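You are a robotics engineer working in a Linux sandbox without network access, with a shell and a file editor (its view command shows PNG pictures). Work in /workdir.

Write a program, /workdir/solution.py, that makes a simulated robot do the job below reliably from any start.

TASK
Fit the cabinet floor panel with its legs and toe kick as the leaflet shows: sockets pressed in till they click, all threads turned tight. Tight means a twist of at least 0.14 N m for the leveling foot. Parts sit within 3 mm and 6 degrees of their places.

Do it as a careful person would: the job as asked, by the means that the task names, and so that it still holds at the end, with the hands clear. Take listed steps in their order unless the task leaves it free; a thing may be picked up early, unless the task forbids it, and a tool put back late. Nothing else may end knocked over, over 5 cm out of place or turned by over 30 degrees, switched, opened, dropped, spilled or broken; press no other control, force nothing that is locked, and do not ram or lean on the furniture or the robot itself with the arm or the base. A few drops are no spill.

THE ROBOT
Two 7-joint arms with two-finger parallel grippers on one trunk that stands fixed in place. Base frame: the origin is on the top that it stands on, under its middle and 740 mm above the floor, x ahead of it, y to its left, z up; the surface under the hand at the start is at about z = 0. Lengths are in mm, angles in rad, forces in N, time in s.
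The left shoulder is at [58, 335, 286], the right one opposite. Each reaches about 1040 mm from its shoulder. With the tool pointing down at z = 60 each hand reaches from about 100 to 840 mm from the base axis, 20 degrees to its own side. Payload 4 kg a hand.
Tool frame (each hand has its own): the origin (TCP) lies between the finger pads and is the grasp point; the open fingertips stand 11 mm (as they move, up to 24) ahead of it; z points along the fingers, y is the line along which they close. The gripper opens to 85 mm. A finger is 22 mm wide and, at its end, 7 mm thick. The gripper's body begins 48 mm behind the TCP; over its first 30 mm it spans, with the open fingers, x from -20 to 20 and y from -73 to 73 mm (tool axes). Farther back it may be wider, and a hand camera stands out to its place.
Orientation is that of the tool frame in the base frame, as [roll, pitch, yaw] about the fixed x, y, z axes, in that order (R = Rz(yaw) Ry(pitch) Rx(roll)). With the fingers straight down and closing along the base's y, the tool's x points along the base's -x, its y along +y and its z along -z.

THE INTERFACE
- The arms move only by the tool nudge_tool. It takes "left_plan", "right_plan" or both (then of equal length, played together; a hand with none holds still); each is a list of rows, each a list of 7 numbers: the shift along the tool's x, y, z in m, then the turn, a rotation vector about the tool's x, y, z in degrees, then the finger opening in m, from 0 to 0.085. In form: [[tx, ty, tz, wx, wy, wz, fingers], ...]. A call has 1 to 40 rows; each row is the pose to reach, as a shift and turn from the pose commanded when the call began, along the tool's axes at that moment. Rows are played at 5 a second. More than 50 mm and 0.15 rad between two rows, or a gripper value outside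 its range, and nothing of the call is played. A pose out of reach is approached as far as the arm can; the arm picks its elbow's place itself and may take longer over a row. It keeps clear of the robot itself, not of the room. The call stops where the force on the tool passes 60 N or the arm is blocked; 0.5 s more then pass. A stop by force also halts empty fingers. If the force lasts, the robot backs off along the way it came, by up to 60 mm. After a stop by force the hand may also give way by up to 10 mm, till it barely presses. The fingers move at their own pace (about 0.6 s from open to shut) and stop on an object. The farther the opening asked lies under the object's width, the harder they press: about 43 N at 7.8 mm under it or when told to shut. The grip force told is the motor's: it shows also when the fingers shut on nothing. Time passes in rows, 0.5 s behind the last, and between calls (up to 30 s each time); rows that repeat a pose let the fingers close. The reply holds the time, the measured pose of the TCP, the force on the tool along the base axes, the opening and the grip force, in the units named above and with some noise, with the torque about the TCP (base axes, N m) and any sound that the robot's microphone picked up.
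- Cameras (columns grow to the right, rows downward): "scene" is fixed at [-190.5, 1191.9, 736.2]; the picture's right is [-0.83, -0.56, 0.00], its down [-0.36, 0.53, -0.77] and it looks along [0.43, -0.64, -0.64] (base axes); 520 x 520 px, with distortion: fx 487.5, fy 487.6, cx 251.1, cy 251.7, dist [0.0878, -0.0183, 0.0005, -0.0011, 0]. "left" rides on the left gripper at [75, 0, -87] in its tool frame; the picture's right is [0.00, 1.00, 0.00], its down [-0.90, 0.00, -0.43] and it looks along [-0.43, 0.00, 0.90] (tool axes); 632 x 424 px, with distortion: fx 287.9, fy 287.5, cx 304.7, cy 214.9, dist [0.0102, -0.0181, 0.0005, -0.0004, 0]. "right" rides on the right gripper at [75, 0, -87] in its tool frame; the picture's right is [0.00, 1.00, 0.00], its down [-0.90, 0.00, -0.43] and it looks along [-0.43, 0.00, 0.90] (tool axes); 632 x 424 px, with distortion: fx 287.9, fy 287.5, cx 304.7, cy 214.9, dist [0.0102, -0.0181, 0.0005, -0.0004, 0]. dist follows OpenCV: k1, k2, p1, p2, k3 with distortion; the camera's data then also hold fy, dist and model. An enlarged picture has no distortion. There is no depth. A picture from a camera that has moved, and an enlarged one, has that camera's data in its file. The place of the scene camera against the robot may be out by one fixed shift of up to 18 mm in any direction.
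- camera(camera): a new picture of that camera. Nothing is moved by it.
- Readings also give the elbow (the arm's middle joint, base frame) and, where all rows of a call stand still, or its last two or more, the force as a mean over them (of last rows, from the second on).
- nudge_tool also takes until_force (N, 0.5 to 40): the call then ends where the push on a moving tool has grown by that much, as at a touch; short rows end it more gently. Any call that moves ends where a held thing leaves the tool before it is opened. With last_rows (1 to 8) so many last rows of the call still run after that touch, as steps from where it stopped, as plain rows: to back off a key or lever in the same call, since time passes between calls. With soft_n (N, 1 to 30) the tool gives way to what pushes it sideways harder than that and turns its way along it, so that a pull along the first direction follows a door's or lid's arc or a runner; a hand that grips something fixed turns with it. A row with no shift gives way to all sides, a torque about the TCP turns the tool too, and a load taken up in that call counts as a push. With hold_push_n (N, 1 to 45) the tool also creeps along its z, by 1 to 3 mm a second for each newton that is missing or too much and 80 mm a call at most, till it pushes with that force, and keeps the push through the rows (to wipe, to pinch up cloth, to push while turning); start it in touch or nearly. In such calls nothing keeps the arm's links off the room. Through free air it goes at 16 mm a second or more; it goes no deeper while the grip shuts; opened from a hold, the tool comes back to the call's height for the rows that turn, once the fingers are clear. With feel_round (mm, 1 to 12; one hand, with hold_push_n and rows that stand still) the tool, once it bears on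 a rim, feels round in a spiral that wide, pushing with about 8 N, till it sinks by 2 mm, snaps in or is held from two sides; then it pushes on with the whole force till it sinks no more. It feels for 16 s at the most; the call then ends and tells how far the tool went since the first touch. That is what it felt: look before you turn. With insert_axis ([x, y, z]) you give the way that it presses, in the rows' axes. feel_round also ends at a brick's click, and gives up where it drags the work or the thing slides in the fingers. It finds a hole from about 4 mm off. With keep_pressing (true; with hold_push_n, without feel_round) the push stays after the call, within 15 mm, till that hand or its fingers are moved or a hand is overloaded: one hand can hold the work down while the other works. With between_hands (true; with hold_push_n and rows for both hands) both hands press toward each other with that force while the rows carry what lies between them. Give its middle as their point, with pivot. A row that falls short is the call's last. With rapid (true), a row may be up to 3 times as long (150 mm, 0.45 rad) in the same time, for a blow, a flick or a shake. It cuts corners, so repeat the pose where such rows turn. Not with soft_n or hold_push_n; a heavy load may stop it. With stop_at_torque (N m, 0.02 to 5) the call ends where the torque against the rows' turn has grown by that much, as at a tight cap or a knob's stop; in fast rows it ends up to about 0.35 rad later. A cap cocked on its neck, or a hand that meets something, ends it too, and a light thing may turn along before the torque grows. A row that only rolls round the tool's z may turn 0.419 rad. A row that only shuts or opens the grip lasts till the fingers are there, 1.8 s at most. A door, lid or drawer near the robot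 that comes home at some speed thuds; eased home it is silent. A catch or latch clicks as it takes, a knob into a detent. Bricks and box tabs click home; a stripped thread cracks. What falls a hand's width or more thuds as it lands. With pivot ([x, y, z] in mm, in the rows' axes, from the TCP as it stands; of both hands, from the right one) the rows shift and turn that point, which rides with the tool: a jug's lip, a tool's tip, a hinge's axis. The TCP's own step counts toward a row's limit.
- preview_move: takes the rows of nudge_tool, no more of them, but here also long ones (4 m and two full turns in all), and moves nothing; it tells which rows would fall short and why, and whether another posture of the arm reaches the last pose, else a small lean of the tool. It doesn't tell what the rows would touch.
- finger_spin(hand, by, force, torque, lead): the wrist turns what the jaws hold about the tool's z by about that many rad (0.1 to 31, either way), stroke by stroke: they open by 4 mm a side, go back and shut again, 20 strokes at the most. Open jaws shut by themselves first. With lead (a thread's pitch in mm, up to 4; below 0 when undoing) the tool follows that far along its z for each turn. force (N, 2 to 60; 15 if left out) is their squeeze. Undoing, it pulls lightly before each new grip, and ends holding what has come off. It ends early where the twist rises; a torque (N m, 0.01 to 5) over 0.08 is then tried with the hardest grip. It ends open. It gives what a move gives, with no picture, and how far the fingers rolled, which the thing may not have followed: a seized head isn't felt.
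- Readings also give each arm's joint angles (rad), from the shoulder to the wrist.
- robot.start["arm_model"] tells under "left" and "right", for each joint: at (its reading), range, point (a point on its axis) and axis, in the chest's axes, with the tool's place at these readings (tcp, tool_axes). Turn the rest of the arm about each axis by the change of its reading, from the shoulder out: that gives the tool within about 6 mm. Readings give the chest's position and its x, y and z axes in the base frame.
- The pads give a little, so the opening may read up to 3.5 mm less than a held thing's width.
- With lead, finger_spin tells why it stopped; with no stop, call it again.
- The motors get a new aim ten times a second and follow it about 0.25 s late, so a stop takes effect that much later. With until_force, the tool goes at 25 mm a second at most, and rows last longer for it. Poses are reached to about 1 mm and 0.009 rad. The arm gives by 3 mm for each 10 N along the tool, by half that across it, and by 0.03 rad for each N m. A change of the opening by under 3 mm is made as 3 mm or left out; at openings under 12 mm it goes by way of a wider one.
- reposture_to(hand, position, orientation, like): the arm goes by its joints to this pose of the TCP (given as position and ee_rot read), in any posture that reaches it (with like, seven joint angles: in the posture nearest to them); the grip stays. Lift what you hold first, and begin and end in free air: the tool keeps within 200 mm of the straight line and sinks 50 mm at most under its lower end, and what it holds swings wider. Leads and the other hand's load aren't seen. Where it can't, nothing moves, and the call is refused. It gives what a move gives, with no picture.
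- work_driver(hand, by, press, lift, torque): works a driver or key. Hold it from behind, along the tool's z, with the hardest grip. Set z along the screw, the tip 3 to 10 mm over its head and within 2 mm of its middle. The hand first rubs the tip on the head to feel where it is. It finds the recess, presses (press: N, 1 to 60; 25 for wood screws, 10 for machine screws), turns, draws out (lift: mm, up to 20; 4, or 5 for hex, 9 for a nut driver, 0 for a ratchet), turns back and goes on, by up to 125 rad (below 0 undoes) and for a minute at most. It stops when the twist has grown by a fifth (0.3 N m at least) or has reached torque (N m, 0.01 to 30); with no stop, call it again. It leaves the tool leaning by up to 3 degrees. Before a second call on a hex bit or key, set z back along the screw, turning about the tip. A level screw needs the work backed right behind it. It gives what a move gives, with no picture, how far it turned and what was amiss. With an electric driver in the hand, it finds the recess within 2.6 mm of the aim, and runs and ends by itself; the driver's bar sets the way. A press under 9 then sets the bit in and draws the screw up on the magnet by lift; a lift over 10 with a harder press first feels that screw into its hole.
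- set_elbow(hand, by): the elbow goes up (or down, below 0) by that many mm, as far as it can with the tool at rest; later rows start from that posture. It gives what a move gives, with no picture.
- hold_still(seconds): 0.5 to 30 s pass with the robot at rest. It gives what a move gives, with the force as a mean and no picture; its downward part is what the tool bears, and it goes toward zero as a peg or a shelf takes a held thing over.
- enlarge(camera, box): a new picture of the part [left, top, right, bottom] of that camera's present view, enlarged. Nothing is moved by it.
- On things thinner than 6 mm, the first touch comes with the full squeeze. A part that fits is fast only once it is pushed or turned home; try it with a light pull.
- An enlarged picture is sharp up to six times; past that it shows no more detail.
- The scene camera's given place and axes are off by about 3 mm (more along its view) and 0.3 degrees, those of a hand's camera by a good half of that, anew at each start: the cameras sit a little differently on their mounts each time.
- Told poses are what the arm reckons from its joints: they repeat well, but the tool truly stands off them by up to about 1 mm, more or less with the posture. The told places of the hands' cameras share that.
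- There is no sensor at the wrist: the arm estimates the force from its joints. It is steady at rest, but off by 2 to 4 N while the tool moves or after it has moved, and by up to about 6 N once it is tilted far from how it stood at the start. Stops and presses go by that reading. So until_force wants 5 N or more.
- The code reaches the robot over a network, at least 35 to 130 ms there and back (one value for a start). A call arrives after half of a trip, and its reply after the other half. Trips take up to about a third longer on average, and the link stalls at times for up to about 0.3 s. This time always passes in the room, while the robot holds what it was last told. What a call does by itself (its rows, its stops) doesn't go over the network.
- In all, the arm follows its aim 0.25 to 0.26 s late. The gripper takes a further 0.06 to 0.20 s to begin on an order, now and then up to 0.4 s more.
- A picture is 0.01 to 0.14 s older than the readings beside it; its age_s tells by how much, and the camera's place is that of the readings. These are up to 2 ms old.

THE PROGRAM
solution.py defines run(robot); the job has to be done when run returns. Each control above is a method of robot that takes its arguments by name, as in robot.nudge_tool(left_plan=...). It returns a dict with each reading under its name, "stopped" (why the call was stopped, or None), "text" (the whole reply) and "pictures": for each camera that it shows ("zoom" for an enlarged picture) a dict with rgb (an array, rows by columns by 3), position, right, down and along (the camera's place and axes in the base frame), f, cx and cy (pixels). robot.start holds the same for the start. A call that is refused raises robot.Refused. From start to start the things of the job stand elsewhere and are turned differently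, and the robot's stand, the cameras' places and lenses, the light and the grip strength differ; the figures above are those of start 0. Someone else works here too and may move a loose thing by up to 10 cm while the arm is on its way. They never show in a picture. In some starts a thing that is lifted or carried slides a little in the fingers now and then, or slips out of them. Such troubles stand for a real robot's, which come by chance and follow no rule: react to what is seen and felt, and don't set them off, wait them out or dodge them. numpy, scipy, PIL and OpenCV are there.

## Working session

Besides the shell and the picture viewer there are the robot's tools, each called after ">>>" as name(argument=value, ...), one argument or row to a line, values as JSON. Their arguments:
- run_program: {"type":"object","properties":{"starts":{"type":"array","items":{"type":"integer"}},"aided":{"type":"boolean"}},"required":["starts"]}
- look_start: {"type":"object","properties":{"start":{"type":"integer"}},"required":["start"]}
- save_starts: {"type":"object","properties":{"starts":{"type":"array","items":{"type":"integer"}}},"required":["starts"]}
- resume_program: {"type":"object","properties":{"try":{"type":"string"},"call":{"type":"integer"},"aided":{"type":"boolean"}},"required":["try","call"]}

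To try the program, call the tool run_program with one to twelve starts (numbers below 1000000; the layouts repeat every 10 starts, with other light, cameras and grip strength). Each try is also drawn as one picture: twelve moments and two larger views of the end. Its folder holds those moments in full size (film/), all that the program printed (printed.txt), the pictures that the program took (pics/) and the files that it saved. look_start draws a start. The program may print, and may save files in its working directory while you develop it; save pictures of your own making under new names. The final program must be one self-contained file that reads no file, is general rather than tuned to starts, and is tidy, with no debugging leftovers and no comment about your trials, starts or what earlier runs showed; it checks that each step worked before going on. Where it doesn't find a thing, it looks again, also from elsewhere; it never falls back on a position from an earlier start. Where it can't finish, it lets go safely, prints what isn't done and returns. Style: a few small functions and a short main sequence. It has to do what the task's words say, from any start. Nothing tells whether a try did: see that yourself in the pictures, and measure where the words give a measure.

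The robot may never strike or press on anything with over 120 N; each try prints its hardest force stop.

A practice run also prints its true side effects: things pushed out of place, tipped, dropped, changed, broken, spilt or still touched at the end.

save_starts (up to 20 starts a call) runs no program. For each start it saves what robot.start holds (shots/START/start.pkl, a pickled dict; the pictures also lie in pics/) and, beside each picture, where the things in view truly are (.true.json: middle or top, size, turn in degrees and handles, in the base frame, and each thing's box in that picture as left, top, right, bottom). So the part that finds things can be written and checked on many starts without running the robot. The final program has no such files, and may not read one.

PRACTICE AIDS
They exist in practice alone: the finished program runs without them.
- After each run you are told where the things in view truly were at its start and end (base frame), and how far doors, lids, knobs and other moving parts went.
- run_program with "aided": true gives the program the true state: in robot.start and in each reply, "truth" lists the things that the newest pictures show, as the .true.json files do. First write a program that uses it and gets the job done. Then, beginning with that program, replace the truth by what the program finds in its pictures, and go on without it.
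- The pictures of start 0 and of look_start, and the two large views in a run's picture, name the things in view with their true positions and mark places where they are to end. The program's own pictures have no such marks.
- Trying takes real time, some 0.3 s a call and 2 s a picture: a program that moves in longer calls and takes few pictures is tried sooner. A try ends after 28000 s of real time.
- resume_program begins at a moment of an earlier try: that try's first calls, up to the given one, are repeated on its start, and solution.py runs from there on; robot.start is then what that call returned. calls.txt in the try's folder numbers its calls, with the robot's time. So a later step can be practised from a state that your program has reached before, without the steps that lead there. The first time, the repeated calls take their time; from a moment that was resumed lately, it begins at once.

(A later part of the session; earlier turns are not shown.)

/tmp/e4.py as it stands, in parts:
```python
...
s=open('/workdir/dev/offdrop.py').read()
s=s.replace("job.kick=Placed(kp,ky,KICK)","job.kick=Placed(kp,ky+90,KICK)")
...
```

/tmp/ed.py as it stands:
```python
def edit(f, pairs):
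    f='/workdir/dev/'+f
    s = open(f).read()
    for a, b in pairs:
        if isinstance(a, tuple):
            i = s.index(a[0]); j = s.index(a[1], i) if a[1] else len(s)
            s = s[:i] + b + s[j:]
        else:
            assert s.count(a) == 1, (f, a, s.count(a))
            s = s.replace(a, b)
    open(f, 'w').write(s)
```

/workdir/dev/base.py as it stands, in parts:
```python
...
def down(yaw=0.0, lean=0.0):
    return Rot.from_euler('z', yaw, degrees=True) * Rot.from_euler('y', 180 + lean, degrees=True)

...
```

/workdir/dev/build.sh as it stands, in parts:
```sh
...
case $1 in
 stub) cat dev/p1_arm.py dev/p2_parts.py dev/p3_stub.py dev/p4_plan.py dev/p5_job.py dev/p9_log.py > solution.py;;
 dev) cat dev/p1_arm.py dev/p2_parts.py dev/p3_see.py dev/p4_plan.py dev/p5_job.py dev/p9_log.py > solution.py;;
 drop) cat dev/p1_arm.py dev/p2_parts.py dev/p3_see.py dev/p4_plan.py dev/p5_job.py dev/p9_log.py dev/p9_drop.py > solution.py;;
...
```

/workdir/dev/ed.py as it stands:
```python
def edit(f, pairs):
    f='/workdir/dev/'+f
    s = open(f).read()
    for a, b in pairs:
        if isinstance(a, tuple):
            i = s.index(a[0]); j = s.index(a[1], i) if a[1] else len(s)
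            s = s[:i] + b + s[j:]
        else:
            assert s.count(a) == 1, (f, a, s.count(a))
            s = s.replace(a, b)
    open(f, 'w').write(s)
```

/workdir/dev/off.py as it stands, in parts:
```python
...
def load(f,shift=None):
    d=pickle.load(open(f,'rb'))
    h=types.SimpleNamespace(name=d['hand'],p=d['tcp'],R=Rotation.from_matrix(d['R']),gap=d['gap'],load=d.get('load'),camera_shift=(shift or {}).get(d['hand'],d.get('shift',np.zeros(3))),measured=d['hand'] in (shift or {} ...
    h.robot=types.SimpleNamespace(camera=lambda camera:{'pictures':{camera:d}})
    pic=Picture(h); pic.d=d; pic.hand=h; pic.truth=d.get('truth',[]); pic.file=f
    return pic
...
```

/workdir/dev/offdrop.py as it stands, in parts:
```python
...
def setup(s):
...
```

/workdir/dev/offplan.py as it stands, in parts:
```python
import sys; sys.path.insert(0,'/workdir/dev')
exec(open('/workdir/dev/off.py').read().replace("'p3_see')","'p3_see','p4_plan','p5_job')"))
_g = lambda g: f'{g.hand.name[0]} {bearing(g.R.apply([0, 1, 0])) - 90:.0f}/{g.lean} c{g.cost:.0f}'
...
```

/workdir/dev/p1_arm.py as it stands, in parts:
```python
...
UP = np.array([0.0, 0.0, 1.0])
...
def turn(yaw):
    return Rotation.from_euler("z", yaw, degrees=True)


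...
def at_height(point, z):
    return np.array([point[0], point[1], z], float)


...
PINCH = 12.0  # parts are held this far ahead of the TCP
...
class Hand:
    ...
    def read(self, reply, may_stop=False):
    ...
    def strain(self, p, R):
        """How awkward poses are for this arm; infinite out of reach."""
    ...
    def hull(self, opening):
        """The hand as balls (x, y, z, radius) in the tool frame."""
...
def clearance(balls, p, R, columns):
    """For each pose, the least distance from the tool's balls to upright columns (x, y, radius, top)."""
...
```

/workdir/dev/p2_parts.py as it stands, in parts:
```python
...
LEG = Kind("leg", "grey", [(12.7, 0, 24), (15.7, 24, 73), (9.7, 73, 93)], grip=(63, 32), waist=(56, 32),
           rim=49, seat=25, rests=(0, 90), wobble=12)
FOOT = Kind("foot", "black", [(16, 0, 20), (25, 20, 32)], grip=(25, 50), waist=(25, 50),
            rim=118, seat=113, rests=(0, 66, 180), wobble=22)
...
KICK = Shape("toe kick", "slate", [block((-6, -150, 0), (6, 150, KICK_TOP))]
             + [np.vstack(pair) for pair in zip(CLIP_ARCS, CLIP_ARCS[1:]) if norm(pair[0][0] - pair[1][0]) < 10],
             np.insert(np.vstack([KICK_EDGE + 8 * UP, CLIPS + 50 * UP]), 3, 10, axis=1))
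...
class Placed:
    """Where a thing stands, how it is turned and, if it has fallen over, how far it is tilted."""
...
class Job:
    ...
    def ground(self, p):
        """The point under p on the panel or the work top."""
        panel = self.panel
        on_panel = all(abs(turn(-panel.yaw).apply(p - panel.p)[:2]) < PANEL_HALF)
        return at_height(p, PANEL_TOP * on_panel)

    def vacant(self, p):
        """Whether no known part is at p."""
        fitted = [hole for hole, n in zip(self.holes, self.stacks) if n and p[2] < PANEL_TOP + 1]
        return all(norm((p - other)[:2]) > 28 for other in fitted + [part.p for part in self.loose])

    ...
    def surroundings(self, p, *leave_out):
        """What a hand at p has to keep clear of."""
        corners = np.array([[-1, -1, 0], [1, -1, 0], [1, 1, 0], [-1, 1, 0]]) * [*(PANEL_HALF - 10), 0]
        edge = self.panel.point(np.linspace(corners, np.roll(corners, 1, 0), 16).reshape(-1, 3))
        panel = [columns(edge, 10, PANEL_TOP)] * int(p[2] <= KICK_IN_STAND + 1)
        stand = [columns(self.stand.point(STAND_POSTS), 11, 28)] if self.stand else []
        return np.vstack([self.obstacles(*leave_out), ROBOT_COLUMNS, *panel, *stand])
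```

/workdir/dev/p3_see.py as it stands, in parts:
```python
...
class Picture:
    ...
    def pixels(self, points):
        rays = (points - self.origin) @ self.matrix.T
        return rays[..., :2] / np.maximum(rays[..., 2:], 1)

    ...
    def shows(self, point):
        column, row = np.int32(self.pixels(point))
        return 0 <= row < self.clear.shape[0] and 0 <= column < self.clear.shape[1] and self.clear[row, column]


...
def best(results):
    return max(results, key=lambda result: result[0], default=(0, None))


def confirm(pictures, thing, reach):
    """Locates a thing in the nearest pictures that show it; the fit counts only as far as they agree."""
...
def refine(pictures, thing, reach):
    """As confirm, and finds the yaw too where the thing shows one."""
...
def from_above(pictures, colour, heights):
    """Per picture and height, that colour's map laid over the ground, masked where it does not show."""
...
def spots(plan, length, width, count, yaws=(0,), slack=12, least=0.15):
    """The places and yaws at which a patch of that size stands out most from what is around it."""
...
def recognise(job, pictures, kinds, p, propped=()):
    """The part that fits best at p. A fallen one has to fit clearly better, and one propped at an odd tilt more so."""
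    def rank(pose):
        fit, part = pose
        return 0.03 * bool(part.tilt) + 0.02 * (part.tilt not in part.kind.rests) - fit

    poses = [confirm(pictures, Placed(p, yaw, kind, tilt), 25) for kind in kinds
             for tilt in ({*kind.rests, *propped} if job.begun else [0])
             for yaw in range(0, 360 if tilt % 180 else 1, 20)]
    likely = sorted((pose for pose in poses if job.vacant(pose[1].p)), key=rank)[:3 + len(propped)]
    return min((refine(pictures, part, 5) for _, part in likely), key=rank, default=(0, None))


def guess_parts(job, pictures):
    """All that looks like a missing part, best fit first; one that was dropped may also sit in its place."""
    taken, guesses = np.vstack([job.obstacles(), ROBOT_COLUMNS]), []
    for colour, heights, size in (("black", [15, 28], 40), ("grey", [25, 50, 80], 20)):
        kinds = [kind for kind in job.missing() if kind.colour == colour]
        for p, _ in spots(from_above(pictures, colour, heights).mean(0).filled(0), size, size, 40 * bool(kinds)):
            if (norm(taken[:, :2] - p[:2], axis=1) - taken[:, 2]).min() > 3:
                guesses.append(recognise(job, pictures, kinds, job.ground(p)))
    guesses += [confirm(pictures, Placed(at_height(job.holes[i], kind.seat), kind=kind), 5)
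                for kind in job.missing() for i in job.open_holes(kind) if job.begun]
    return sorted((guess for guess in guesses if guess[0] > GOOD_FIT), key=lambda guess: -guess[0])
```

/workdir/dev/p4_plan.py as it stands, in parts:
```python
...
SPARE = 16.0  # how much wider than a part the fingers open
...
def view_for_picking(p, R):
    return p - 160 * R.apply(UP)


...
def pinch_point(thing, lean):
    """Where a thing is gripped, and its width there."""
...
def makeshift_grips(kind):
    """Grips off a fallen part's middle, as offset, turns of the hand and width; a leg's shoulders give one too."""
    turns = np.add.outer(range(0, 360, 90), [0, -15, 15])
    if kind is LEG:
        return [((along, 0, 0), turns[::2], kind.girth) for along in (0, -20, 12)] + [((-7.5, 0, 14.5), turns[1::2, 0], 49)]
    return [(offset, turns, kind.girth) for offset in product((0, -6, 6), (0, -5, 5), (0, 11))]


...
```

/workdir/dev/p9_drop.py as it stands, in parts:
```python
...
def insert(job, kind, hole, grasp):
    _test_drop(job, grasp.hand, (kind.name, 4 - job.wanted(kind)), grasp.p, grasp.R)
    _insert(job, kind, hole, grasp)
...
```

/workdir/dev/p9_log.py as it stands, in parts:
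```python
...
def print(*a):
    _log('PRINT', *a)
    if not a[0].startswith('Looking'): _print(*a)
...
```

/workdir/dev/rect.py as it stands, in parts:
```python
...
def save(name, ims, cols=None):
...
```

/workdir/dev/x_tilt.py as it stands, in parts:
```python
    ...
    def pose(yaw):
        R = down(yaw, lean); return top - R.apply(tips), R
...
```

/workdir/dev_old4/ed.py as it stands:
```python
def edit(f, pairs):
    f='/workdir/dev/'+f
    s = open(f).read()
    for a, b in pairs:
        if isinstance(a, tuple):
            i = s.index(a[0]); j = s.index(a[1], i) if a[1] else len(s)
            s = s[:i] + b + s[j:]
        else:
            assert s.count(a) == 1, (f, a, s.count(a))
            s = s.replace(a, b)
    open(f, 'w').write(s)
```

```bash
cd /workdir; cat > /tmp/t.py <<'EOF'
import sys; sys.argv=['x']; __name__='m'
exec(open('/workdir/dev/offdrop.py').read())
job=setup(6); job.loose=[o for o in job.loose if o.kind is FOOT]; job.stacks=[1,2,2,2]
print(job.holes, job.panel)
q=Placed(np.array([182,342.7,0]),101,LEG,90); job.loose.append(q)
ob=job.surroundings(q.p,q)
off,turns,w=makeshift_grips(LEG)[-1]
pinch=pinch_point(q,0)[0]+turn(q.yaw).apply(off)
for hand in job.hands:
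  for lean in (-20,-10,0,10,20):
    R=down(q.yaw+turns,lean); p=pinch-PINCH*R.apply(UP); v=view_for_picking(p,R)
    print(hand.name,lean,hand.strain(p,R),hand.strain(v,R),clearance(hand.hull(w+SPARE),p,R,ob),clearance(hand.hull(w+SPARE),v,R,ob))
ims=[]
for n in range(117,125):
    p=load(glob.glob(f'/workdir/runs/028_start30/d{n:03d}_*')[0]); c=p.pixels(np.array([158,750,48.]))
    if p.shows(np.array([158,750,48.])): ims.append(cv2.resize(cv2.getRectSubPix(p.d['rgb'],(100,100),tuple(map(float,c))),(300,300),interpolation=cv2.INTER_CUBIC)); print([t for t in p.truth if t['name']=='cabinet leg' and abs(t['centre'][1]-750)<5])
save('/workdir/m.png',ims,4)
EOF
python /tmp/t.py | cut -c1-220
```

```text
[[267.9  305.2    0.  ]
 [263.61  95.24   0.  ]
 [409.87 302.3    0.  ]
 [405.58  92.34   0.  ]] Placed(p=array([331.74, 198.87,   0.  ]), yaw=np.float64(-91.17113227971669), kind=None, tilt=0.0)
right -20 [ inf 6.83] [ inf 7.62] [-14.38 -50.  ] [ 80.17 -50.  ]
right -10 [7.3  7.71] [ inf 8.79] [ -4.93 -35.  ] [ 80.98 -50.  ]
right 0 [6.6  8.92] [ 7.94 10.27] [  2.96 -28.  ] [ 24.5 -28. ]
right 10 [ 6.35 10.27] [7.3 inf] [-31.15 -12.88] [-50.    14.71]
right 20 [6.69  inf] [7.24  inf] [-50.   -10.18] [-50.    63.63]
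left -20 [inf inf] [ 0. inf] [-14.38 -50.  ] [ 80.17 -50.  ]
left -10 [inf inf] [ 0. inf] [ -4.93 -35.  ] [ 80.98 -50.  ]
left 0 [inf inf] [inf inf] [  2.96 -28.  ] [ 24.5 -28. ]
left 10 [inf inf] [inf inf] [-31.15 -12.88] [-50.    14.71]
left 20 [inf inf] [inf inf] [-50.   -10.18] [-50.    63.63]
[{'name': 'cabinet leg', 'centre': [158.0, 750.0, 48.0], 'size': [32.0, 32.0, 93.0], 'yaw': 139.0, 'tilt': 22, 'foot_top_z': [-3.0, 98.0]}]
```

View /workdir/m.png

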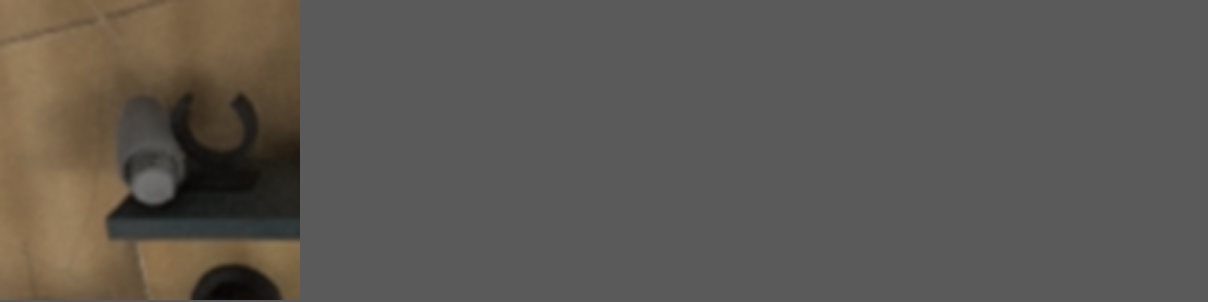

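```bash
cd /workdir; grep -E "plan_part|examine|PRINT|lower|truth|refine" runs/028_start33/log.txt | awk -F'[][]' '$2>285 && $2<1350' | cut -c1-175 | grep -v refine; grep -E "^ *12(1|2|3|4)[0-9]\." runs/028_start37/moves.txt | sed -E 's/ +/ /g' | cut -c1-260 | grep -B2 -A1 stopped | head
```

```text
[291] truth after drop [('cabinet leg', [483, -267, 16], 90)]
[291] PRINT Looking again: test drop of a leg.
[356] examine d039 0.85 leg[ 482.7 -266.7   -0. ] yaw 260.5 tilt 90
[356] plan_part leg[ 482.7 -266.7   -0. ] yaw 260.5 tilt 90 right yaw 81 lean -40 w32 cost 33.9 -> None [369.7 -28.   82.7] right yaw -45 lean 50 w32 cost 29.7
[382] PRINT Looking again: a part slipped out of the fingers.
[439] examine d051 0.46 leg[522.3  49.4  -0. ] yaw 88.5 tilt 90
[461] examine d053 0.80 leg[ 487.4 -241.6    0. ] yaw 262.5 tilt 90
[461] plan_part leg[ 487.4 -241.6    0. ] yaw 262.5 tilt 90 right yaw 82 lean -10 w32 cost 50.9 -> None [333.3 -59.   48.8] right yaw -150 lean -10 w32 cost 53.4
[500] PRINT Looking again: a leg was set down to be gripped anew.
[562] examine d065 0.86 leg[313.9 -70.4  19. ] yaw 30.5 tilt 90
[562] plan_part leg[313.9 -70.4  19. ] yaw 30.5 tilt 90 left yaw -150 lean -40 w32 cost 32.6 -> None [369.7 -15.   82.7] left yaw 45 lean 50 w32 cost 31.2
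[612] PRINT Looking again: a leg was set down to be gripped anew.
[680] examine d077 0.89 leg[362.  -22.5  19. ]
[680] plan_part leg[362.  -22.5  19. ] left yaw -225 lean 0 w32 cost 0.0 -> 2 [436.1  85.6 100. ] left yaw -210 lean 0 w32 cost 0.0
[701] lower True off [-0.5  0.   0.3]
[703] plan_part leg[ 201.1 -213.6   -0. ] left yaw -255 lean 0 w32 cost 2.3 -> 1 [ 299.6 -127.8  100. ] left yaw -240 lean 0 w32 cost 0.0
[719] truth after drop [('cabinet leg', [138, -166, 16], 90)]
[719] PRINT Looking again: test drop of a leg.
[792] examine d092 0.89 leg[ 138.5 -166.    -0. ] yaw 180.5 tilt 90
[792] plan_part leg[ 138.5 -166.    -0. ] yaw 180.5 tilt 90 left yaw -180 lean 50 w32 cost 33.8 -> None [357.  -25.5  84.2] left yaw 30 lean -40 w32 cost 21.0
[818] PRINT Looking again: the left arm found no way.
[889] examine d102 0.89 leg[ 138.4 -166.2    0. ] yaw 180.0 tilt 90
[889] plan_part leg[ 138.4 -166.2    0. ] yaw 180.0 tilt 90 left yaw -0 lean -30 w32 cost 17.8 -> None [359.2 -90.1  81. ] left yaw -165 lean 60 w32 cost 40.2
[915] PRINT Looking again: the left arm found no way.
[984] examine d112 0.89 leg[ 138.5 -166.2   -0. ] yaw 180.0 tilt 90
[984] plan_part leg[ 138.5 -166.2   -0. ] yaw 180.0 tilt 90 left yaw -0 lean -10 w32 cost 8.6 -> None [ 324.3 -218.4   60.1] left yaw -180 lean 70 w32 cost 74.0
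[1040] PRINT Looking again: a leg was set down to be gripped anew.
[1112] examine d124 0.86 leg[ 328.6 -219.6   -0. ]
[1112] plan_part leg[ 328.6 -219.6   -0. ] right yaw -165 lean 0 w32 cost 0.0 -> 1 [ 299.6 -127.8  100. ] right yaw -135 lean 0 w32 cost 0.0
[1134] lower True off [ 0.4 -0.2  0.6]
[1136] plan_part leg[ 453.1 -226.8   -0. ] right yaw -135 lean 0 w32 cost 0.3 -> 3 [ 442.1 -125.5  100. ] right yaw -150 lean 0 w32 cost 0.0
[1151] truth after drop [('cabinet leg', [453, -280, 16], 90)]
[1151] PRINT Looking again: test drop of a leg.
[1216] examine d139 0.71 leg[ 452.4 -280.1    0. ] yaw 88.0 tilt 90
[1216] plan_part leg[ 452.4 -280.1    0. ] yaw 88.0 tilt 90 right yaw -92 lean -20 w32 cost 41.1 -> None [ 542.2 -345.9   62. ] right yaw -90 lean 60 w32 cost 53.8
[1252] PRINT Looking again: a leg was set down to be gripped anew.
[1321] examine d151 0.88 leg[ 541.4 -343.8   -0. ]
[1321] plan_part leg[ 541.4 -343.8   -0. ] right yaw -180 lean 0 w32 cost 0.0 -> 3 [ 442.1 -125.5  100. ] right yaw -150 lean 0 w32 cost 0.0
[1342] lower True off [-0.4 -0.5  5.4]
 1213.1 l move<pick<pick<fit_kick p[251.9 206.7 123.4] F[2.8 0.6 0.2] Tz -0.07 gap 53.2 0.0 q[ 0.5 0.2 -0.1 2.3 0.1 0.7 0.2] []
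 1216.1 l move<feel_down<pick<pick p[249.5 212. 74.2] F[-0.1 1. -1.8] Tz 0.01 gap 53.2 0.1 q[ 0.5 0.4 -0.1 2.4 0.2 0.5 0.2] []
 1217.2 l move<pick<pick<fit_kick p[249.5 211.6 73.3] F[ 0.6 1.1 -2.3] Tz -0.06 gap 12.0 43.5 q[ 0.5 0.4 -0.1 2.4 0.2 0.5 0.2] ['stopped in row 1 (left hand): the held thing left the tool; the commanded pose is now the measured one']
 1218.2 l move<let_go<free_hands<run p[249.5 211.5 73.2] F[ 1.1 1.1 -1.2] Tz 0.0 gap 28.3 0.1 q[ 0.5 0.4 -0.1 2.4 0.2 0.5 0.2] []
```

```bash
cd /workdir; cat > /tmp/t.py <<'EOF'
import sys; sys.argv=['x']
exec(open('/workdir/dev/off.py').read())
ims=[]
for d in sorted(glob.glob('/workdir/runs/02[78]_*')):
    seen=set()
    for l in open(d+'/log.txt'):
        m=re.search(r'examine d(\d+) ([\d.]+) leg\[ *([-\d.]+) +([-\d.]+) +([-\d.]+) *\](?: yaw ([-\d.]+) tilt (\d+))?',l)
        if not m or float(m[2])<0.58: continue
        n=int(m[1]); p=np.array([float(m[i]) for i in (3,4,5)])
        key=tuple((p/10).round())
        if key in seen: continue
        seen.add(key)
        ps=[load(glob.glob(f'{d}/d{k:03d}_*')[0]) for k in (n-1,n)]
        t=min((t for q in ps for t in q.truth if t['name']=='cabinet leg'),key=lambda t:norm(p[:2]-t['centre'][:2]))
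        if m[6]:
            a=Placed(p,float(m[6]),LEG,int(m[7])); b=replace(a,yaw=a.yaw+180)
        else: a=Placed(p,0,LEG,0); b=replace(a,tilt=180)
        fa,fb=refine(ps,a,5)[0],refine(ps,b,5)[0]
        print(d[-11:],n,f'{a.tilt} true {t["tilt"]} {fa:.2f} {fb:.2f} {fa-fb:+.2f}',end=' | ')
        if fa-fb<0.04 and (m[6] or t['tilt']>90):
            for q in ps: ims.append(cv2.resize(cv2.getRectSubPix(q.d['rgb'],(130,130),tuple(map(float,q.pixels(np.array(t['centre']))))),(260,260),interpolation=cv2.INTER_CUBIC))
            print('*',end='')
    print()
save('/workdir/m.png',ims,4)
EOF
python /tmp/t.py | sed 's/_start/_/g' | grep -v '^$'
```

```text
027_30 85 90 true 90 0.89 0.70 +0.20 | 027_30 97 0 true 0 0.89 0.71 +0.18 | 
027_31 49 0 true 0 0.80 0.70 +0.10 | 027_31 85 90 true 90 0.84 0.73 +0.11 | 027_31 109 0 true 0 0.82 0.67 +0.16 | 
027_32 63 90 true 90 0.88 0.70 +0.17 | 027_32 75 0 true 0 0.87 0.68 +0.20 | 
027_33 90 0 true 0 0.85 0.78 +0.07 | 
027_34 76 90 true 90 0.65 0.56 +0.08 | 
027_36 63 90 true 90 0.84 0.67 +0.17 | 027_36 75 0 true 0 0.79 0.63 +0.16 | 
027_37 139 90 true 90 0.89 0.70 +0.19 | 027_37 151 90 true 90 0.86 0.67 +0.19 | 027_37 163 0 true 0 0.85 0.65 +0.19 | 
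027_39 72 90 true 90 0.83 0.67 +0.15 | 027_39 84 0 true 0 0.87 0.69 +0.18 | 
027_45 75 90 true 90 0.83 0.71 +0.12 | 027_45 87 0 true 0 0.85 0.65 +0.20 | 
027_48 68 90 true 90 0.67 0.62 +0.05 | 
028_30 37 90 true 90 0.90 0.71 +0.19 | 028_30 39 0 true 0 0.87 0.75 +0.12 | 028_30 51 90 true 90 0.91 0.71 +0.19 | 028_30 63 90 true 90 0.91 0.73 +0.18 | 028_30 75 0 true 0 0.85 0.65 +0.20 | 028_30 90 90 true 90 0.84 0.71 +0.14 | 028_30 102 90 true 90 0.91 0.72 +0.19 | 028_30 114 0 true 0 0.89 0.70 +0.19 | 
028_31 10 0 true 0 0.79 0.71 +0.09 | 028_31 72 0 true 0 0.81 0.65 +0.16 | 028_31 93 90 true 90 0.82 0.67 +0.15 | 028_31 105 90 true 90 0.82 0.67 +0.15 | 028_31 201 90 true 90 0.84 0.67 +0.16 | 
028_32 51 90 true 90 0.85 0.66 +0.19 | 028_32 63 0 true 0 0.91 0.72 +0.19 | 028_32 78 0 true 0 0.88 0.68 +0.21 | 028_32 93 90 true 90 0.90 0.69 +0.21 | 028_32 105 0 true 0 0.86 0.67 +0.19 | 
028_33 39 90 true 90 0.85 0.73 +0.13 | 028_33 53 90 true 90 0.80 0.67 +0.12 | 028_33 65 90 true 90 0.86 0.69 +0.17 | 028_33 77 0 true 0 0.89 0.71 +0.18 | 028_33 92 90 true 90 0.89 0.71 +0.18 | 028_33 124 0 true 0 0.86 0.74 +0.12 | 028_33 139 90 true 90 0.71 0.90 -0.19 | *Traceback (most recent call last):
  File "/tmp/t.py", line 14, in <module>
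    t=min((t for q in ps for t in q.truth if t['name']=='cabinet leg'),key=lambda t:norm(p[:2]-t['centre'][:2]))
ValueError: min() iterable argument is empty
```

View /workdir/m.png

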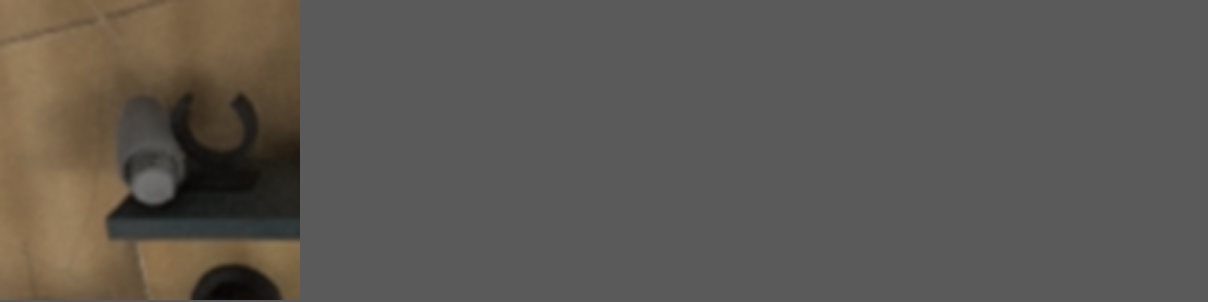

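```bash
cd /workdir; sed -i "s/key=lambda t:norm(p\[:2\]-t\['centre'\]\[:2\]))/key=lambda t:norm(p[:2]-t['centre'][:2]),default={'tilt':-1,'centre':p})/; s/02\[78\]_\*/028_start[34][3-9]/" /tmp/t.py; python /tmp/t.py | sed 's/028_start//g' | grep -v '^$'
```

```text
33 39 90 true 90 0.85 0.73 +0.13 | 33 53 90 true 90 0.80 0.67 +0.12 | 33 65 90 true 90 0.86 0.69 +0.17 | 33 77 0 true 0 0.89 0.71 +0.18 | 33 92 90 true 90 0.89 0.71 +0.18 | 33 124 0 true 0 0.86 0.74 +0.12 | 33 139 90 true 90 0.71 0.90 -0.19 | *33 151 0 true -1 0.88 0.88 -0.01 | 
34 51 90 true 90 0.91 0.72 +0.19 | 34 73 0 true 0 0.89 0.69 +0.20 | 34 88 90 true 90 0.89 0.70 +0.19 | 34 102 0 true 0 0.87 0.69 +0.18 | 34 117 90 true 90 0.92 0.73 +0.20 | 
36 39 90 true 90 0.81 0.65 +0.16 | 36 51 90 true 90 0.87 0.69 +0.18 | 36 63 0 true 0 0.79 0.62 +0.16 | 36 78 0 true 0 0.77 0.61 +0.16 | 36 93 90 true 90 0.82 0.65 +0.17 | 
37 39 90 true 90 0.90 0.72 +0.19 | 37 51 90 true 90 0.89 0.69 +0.19 | 37 63 0 true 0 0.85 0.67 +0.18 | 37 80 90 true 90 0.85 0.68 +0.17 | 37 92 90 true 90 0.90 0.72 +0.18 | 37 104 0 true 0 0.85 0.67 +0.18 | 37 119 90 true 90 0.92 0.72 +0.20 | 37 131 0 true 0 0.89 0.72 +0.17 | 
39 39 90 true 90 0.88 0.70 +0.18 | 39 51 0 true 0 0.87 0.69 +0.19 | 39 66 90 true 90 0.90 0.71 +0.20 | 39 78 90 true 90 0.88 0.69 +0.19 | 39 105 90 true 90 0.91 0.71 +0.20 | 39 127 90 true 90 0.88 0.67 +0.21 | 39 139 0 true 0 0.84 0.66 +0.18 | 
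45 39 90 true 90 0.89 0.70 +0.19 | 45 51 90 true 90 0.84 0.65 +0.19 | 45 63 0 true 0 0.83 0.64 +0.19 | 45 78 90 true 90 0.88 0.70 +0.19 | 45 90 0 true 0 0.86 0.67 +0.19 | 45 105 90 true 90 0.80 0.65 +0.15 | 45 117 90 true 90 0.87 0.68 +0.20 | 45 129 0 true 0 0.81 0.65 +0.15 | 
48 39 90 true 90 0.86 0.69 +0.17 | 48 51 0 true 0 0.93 0.76 +0.16 | 48 66 0 true 0 0.86 0.77 +0.09 | 48 81 90 true 90 0.91 0.72 +0.19 | 48 93 90 true 90 0.71 0.90 -0.19 | *48 105 90 true 90 0.90 0.72 +0.19 | 48 117 0 true 0 0.92 0.73 +0.19 | 
```

View /workdir/m.png

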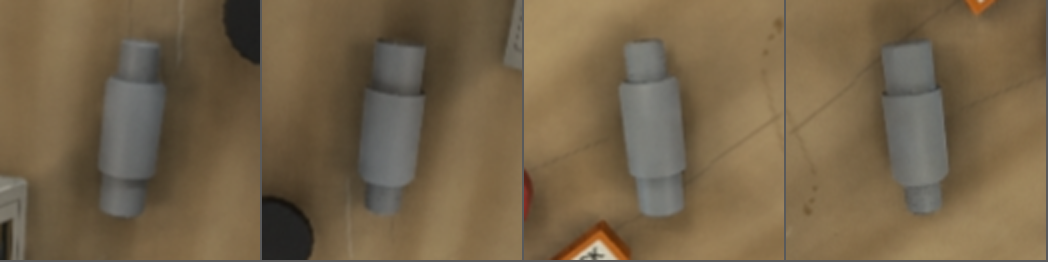

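```bash
cd /workdir/dev; cat > /tmp/e2.py <<'EOF'
import sys; sys.path.insert(0,'/workdir/dev')
from ed import edit
edit('p3_see.py',[
('''    likely = sorted((pose for pose in poses if job.vacant(pose[1].p)), key=rank)[:3 + len(propped)]
    return min((refine(pictures, part, 5) for _, part in likely), key=rank, default=(0, None))''',
'''    likely = [part for _, part in sorted(poses, key=rank) if job.vacant(part.p)][:3 + len(propped)]
    likely += [replace(part, yaw=part.yaw + 180) for part in likely if part.tilt == 90]
    return min((refine(pictures, part, 5) for part in likely), key=rank, default=(0, None))'''),
('''    guesses += [confirm(pictures, Placed(at_height(job.holes[i]''','''    guesses = [(fit, replace(part, p=job.ground(part.p))) for fit, part in guesses if part]
    guesses += [confirm(pictures, Placed(at_height(job.holes[i]'''),
])
edit('p4_plan.py',[
('''        return [((along, 0, 0), turns[::2], kind.girth) for along in (0, -20, 12)] + [((-7.5, 0, 14.5), turns[1::2, 0], 49)]
''','''        return ([((along, 0, 0), turns[::2], kind.girth) for along in (0, -20, 12)]
                + [((-7.5, across, 14.5), turns[1::2, 0], 49) for across in (0, -5, 5)])
'''),
])
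EOF
python /tmp/e2.py; cd ..; for r in 027_start37 028_start45 028_start32 028_start33 028_start34 028_start39 028_start37 027_start31 027_start36 027_start32 027_start45 027_start39; do echo $r $(grep -E "truth.*kick" runs/$r/log.txt | tail -1 | grep -oE "^\[[0-9]+\]|'toe kick[^)]*") "|" $(awk -v t=$(grep -E "truth.*kick" runs/$r/log.txt | tail -1 | grep -oE "^\[[0-9]+" | tr -d '[') -F'[][]' '$2>t' runs/$r/log.txt | grep -E "find_kick|guess_parts" | head -2 | cut -c1-70); done
```

```text
027_start37 [1402] 'toe kick', [361, 335, 55], 30 | [1447] find_kick toe kick[367.2 310.3 0. ] yaw -90.5 tilt 36 [1447] guess_parts d182
028_start45 [1154] 'toe kick', [333, 67, 74], 35 | [1202] find_kick toe kick[310.8 54.3 -0. ] yaw 216.5 tilt 36 [1202] guess_parts d142
028_start32 [958] 'toe kick', [266, 80, 57], 18 | [1007] find_kick None [1007] guess_parts d118
028_start33 [1370] 'toe kick', [265, 5, 49], 90 | [1418] find_kick toe kick[270.2 11.6 0. ] yaw 230.0 tilt 36 [1418] guess_parts d164
028_start34 [1311] 'toe kick', [246, -23, 49], 90 | [1360] find_kick toe kick[250.7 -14.8 -0. ] yaw 237.0 tilt 36 [1360] guess_parts d154
028_start39 [1313] 'toe kick', [390, 252, 22], 138 | [1359] find_kick toe kick[392.7 262.8 0. ] yaw 258.5 tilt 36 [1359] guess_parts d152
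028_start37 [1155] 'toe kick', [254, 222, 46], 35 | [1202] find_kick toe kick[240.3 208.9 0. ] yaw 33.0 tilt 36 [1202] guess_parts d144
027_start31 [1194] 'toe kick', [262, 96, 65], 180 | [1241] guess_parts d144 0.79 foot[ 250.7 -160. -0. ] yaw 0.0 tilt 1 [1347] guess_parts d156 0.79 foot[ 323. -284.7 0. ] yaw 0.0 tilt 1
027_start36 [1247] 'toe kick', [255, 200, 65], 180 | [1286] guess_parts d118 0.54 foot[480.5 170.5 -0. ] yaw 177.0 tilt 66 [1539] guess_parts d134 0.55 foot[220.6 206.1 19. ] yaw 180.0 tilt 66
027_start32 | [56] find_kick toe kick[347.4 177.5 3. ] yaw 90.0 tilt 0 [56] guess_parts d008 0.93 foot[ 193.9 -334.9 0. ], 0.93 foot[ 457.
027_start45 | [53] find_kick toe kick[352.6 174.3 3. ] yaw 90.0 tilt 0 [53] guess_parts d008 0.92 foot[ 369.6 -376.3 0. ], 0.92 socket[175
027_start39 | [54] find_kick toe kick[349.9 175.5 3. ] yaw 90.0 tilt 0 [54] guess_parts d008 0.93 foot[ 275.8 -374.5 -0. ], 0.92 socket[416
```

```bash
cd /workdir; cat > dev/offkick.py <<'EOF'
import sys; part=int(sys.argv[1]); sys.argv=['x']
exec(open('/workdir/dev/off.py').read())
CASES=[('027_start37',182),('028_start45',142),('028_start32',118),('028_start33',164),('028_start34',154),('028_start39',152),('028_start37',144)]
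for d in ('027_start31','027_start36','027_start48','026_start31'):
    L=open(f'/workdir/runs/{d}/log.txt').read()
    CASES+=[(d,int(n)) for n in re.findall(r'find_kick [^\n]*tilt 36\n[^\n]*guess_parts d(\d+)',L)]
def settle(ps,k):
    fit,k=refine(ps,k,20)
    for dt,dz in ((12,10),(8,8),(4,5)):
        for ch in ('t','z'):
            alts=[replace(k,tilt=k.tilt+s*dt) if ch=='t' else replace(k,p=k.p+s*dz*UP) for s in (-1,1)]
            fit,k=best([(fit,k)]+[confirm(ps,a,12) for a in alts if a.p[2]>=0])
    return refine(ps,k,4)
for d,n in CASES[part::2]:
    ps=[load(glob.glob(f'/workdir/runs/{d}/d{k:03d}_*')[0]) for k in range(n-7,n+1)]
    t=[t for p in ps for t in p.truth if t['name']=='toe kick'][0]
    plan=from_above(ps,'slate',[38]).min(0).filled(0); sp=spots(plan,300,55,3,range(0,180,5))
    p,yaw=min(sp,key=lambda s:norm(s[0][:2]-t['centre'][:2]))
    out=f"{d[:3]}_{d[-2:]} true z{t['centre'][2]:.0f} t{t['tilt']} spot{norm(p[:2]-t['centre'][:2]):.0f}: "
    for tilt in (36,138,-90):
        f0=best(refine(ps,Placed(p,yaw+s,KICK,tilt),20) for s in(-90,90))[0]
        f,k=best(settle(ps,Placed(p+z*UP,yaw+s,KICK,tilt)) for s in(-90,90) for z in (0,19))
        out+=f'[{tilt}: {f0:.2f} > {f:.2f} t{k.tilt} z{k.p[2]:.0f} y{k.yaw%360:.0f}] '
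    print(out,flush=True)
EOF
export OMP_NUM_THREADS=1; (timeout 570 python dev/offkick.py 0 > /tmp/a.txt 2>&1 & timeout 570 python dev/offkick.py 1 > /tmp/b.txt 2>&1; wait); cat /tmp/a.txt /tmp/b.txt
```

```text
027_37 true z55 t30 spot23: [36: 0.66 > 0.66 t36 z0 y270] [138: 0.62 > 0.68 t146 z0 y90] [-90: 0.43 > 0.44 t-102 z0 y90] 
028_32 true z57 t18 spot18: [36: 0.37 > 0.39 t36 z19 y48] [138: 0.38 > 0.76 t162 z8 y228] [-90: 0.25 > 0.35 t-90 z19 y48] 
028_34 true z49 t90 spot2: [36: 0.53 > 0.56 t48 z10 y57] [138: 0.49 > 0.59 t126 z1 y238] [-90: 0.73 > 0.82 t-90 z19 y57] 
028_37 true z46 t35 spot19: [36: 0.64 > 0.69 t36 z14 y32] [138: 0.50 > 0.63 t142 z10 y212] [-90: 0.34 > 0.34 t-90 z0 y212] 
027_31 true z22 t138 spot16: [36: 0.70 > 0.77 t40 z0 y270] [138: 0.81 > 0.81 t138 z-0 y90] [-90: 0.55 > 0.60 t-114 z5 y270] 
027_48 true z30 t90 spot11: [36: 0.50 > 0.59 t24 z15 y271] [138: 0.45 > 0.60 t154 z0 y91] [-90: 0.92 > 0.92 t-90 z1 y271] 
028_45 true z74 t35 spot22: [36: 0.69 > 0.72 t36 z9 y216] [138: 0.56 > 0.65 t146 z32 y36] [-90: 0.38 > 0.51 t-66 z-0 y216] 
028_33 true z49 t90 spot3: [36: 0.51 > 0.58 t52 z0 y50] [138: 0.54 > 0.58 t126 z-0 y230] [-90: 0.70 > 0.78 t-90 z18 y50] 
028_39 true z22 t138 spot21: [36: 0.72 > 0.80 t36 z19 y258] [138: 0.83 > 0.84 t138 z-0 y78] [-90: 0.34 > 0.72 t-90 z19 y78] 
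027_31 true z22 t138 spot17: [36: 0.76 > 0.81 t40 z0 y270] [138: 0.89 > 0.90 t138 z0 y90] [-90: 0.60 > 0.64 t-74 z9 y90] 
027_36 true z22 t138 spot12: [36: 0.72 > 0.79 t40 z1 y262] [138: 0.90 > 0.89 t138 z-0 y82] [-90: 0.57 > 0.64 t-70 z0 y82] 
027_48 true z30 t90 spot9: [36: 0.51 > 0.60 t24 z15 y270] [138: 0.47 > 0.59 t150 z1 y90] [-90: 0.93 > 0.93 t-90 z-0 y271] 
```

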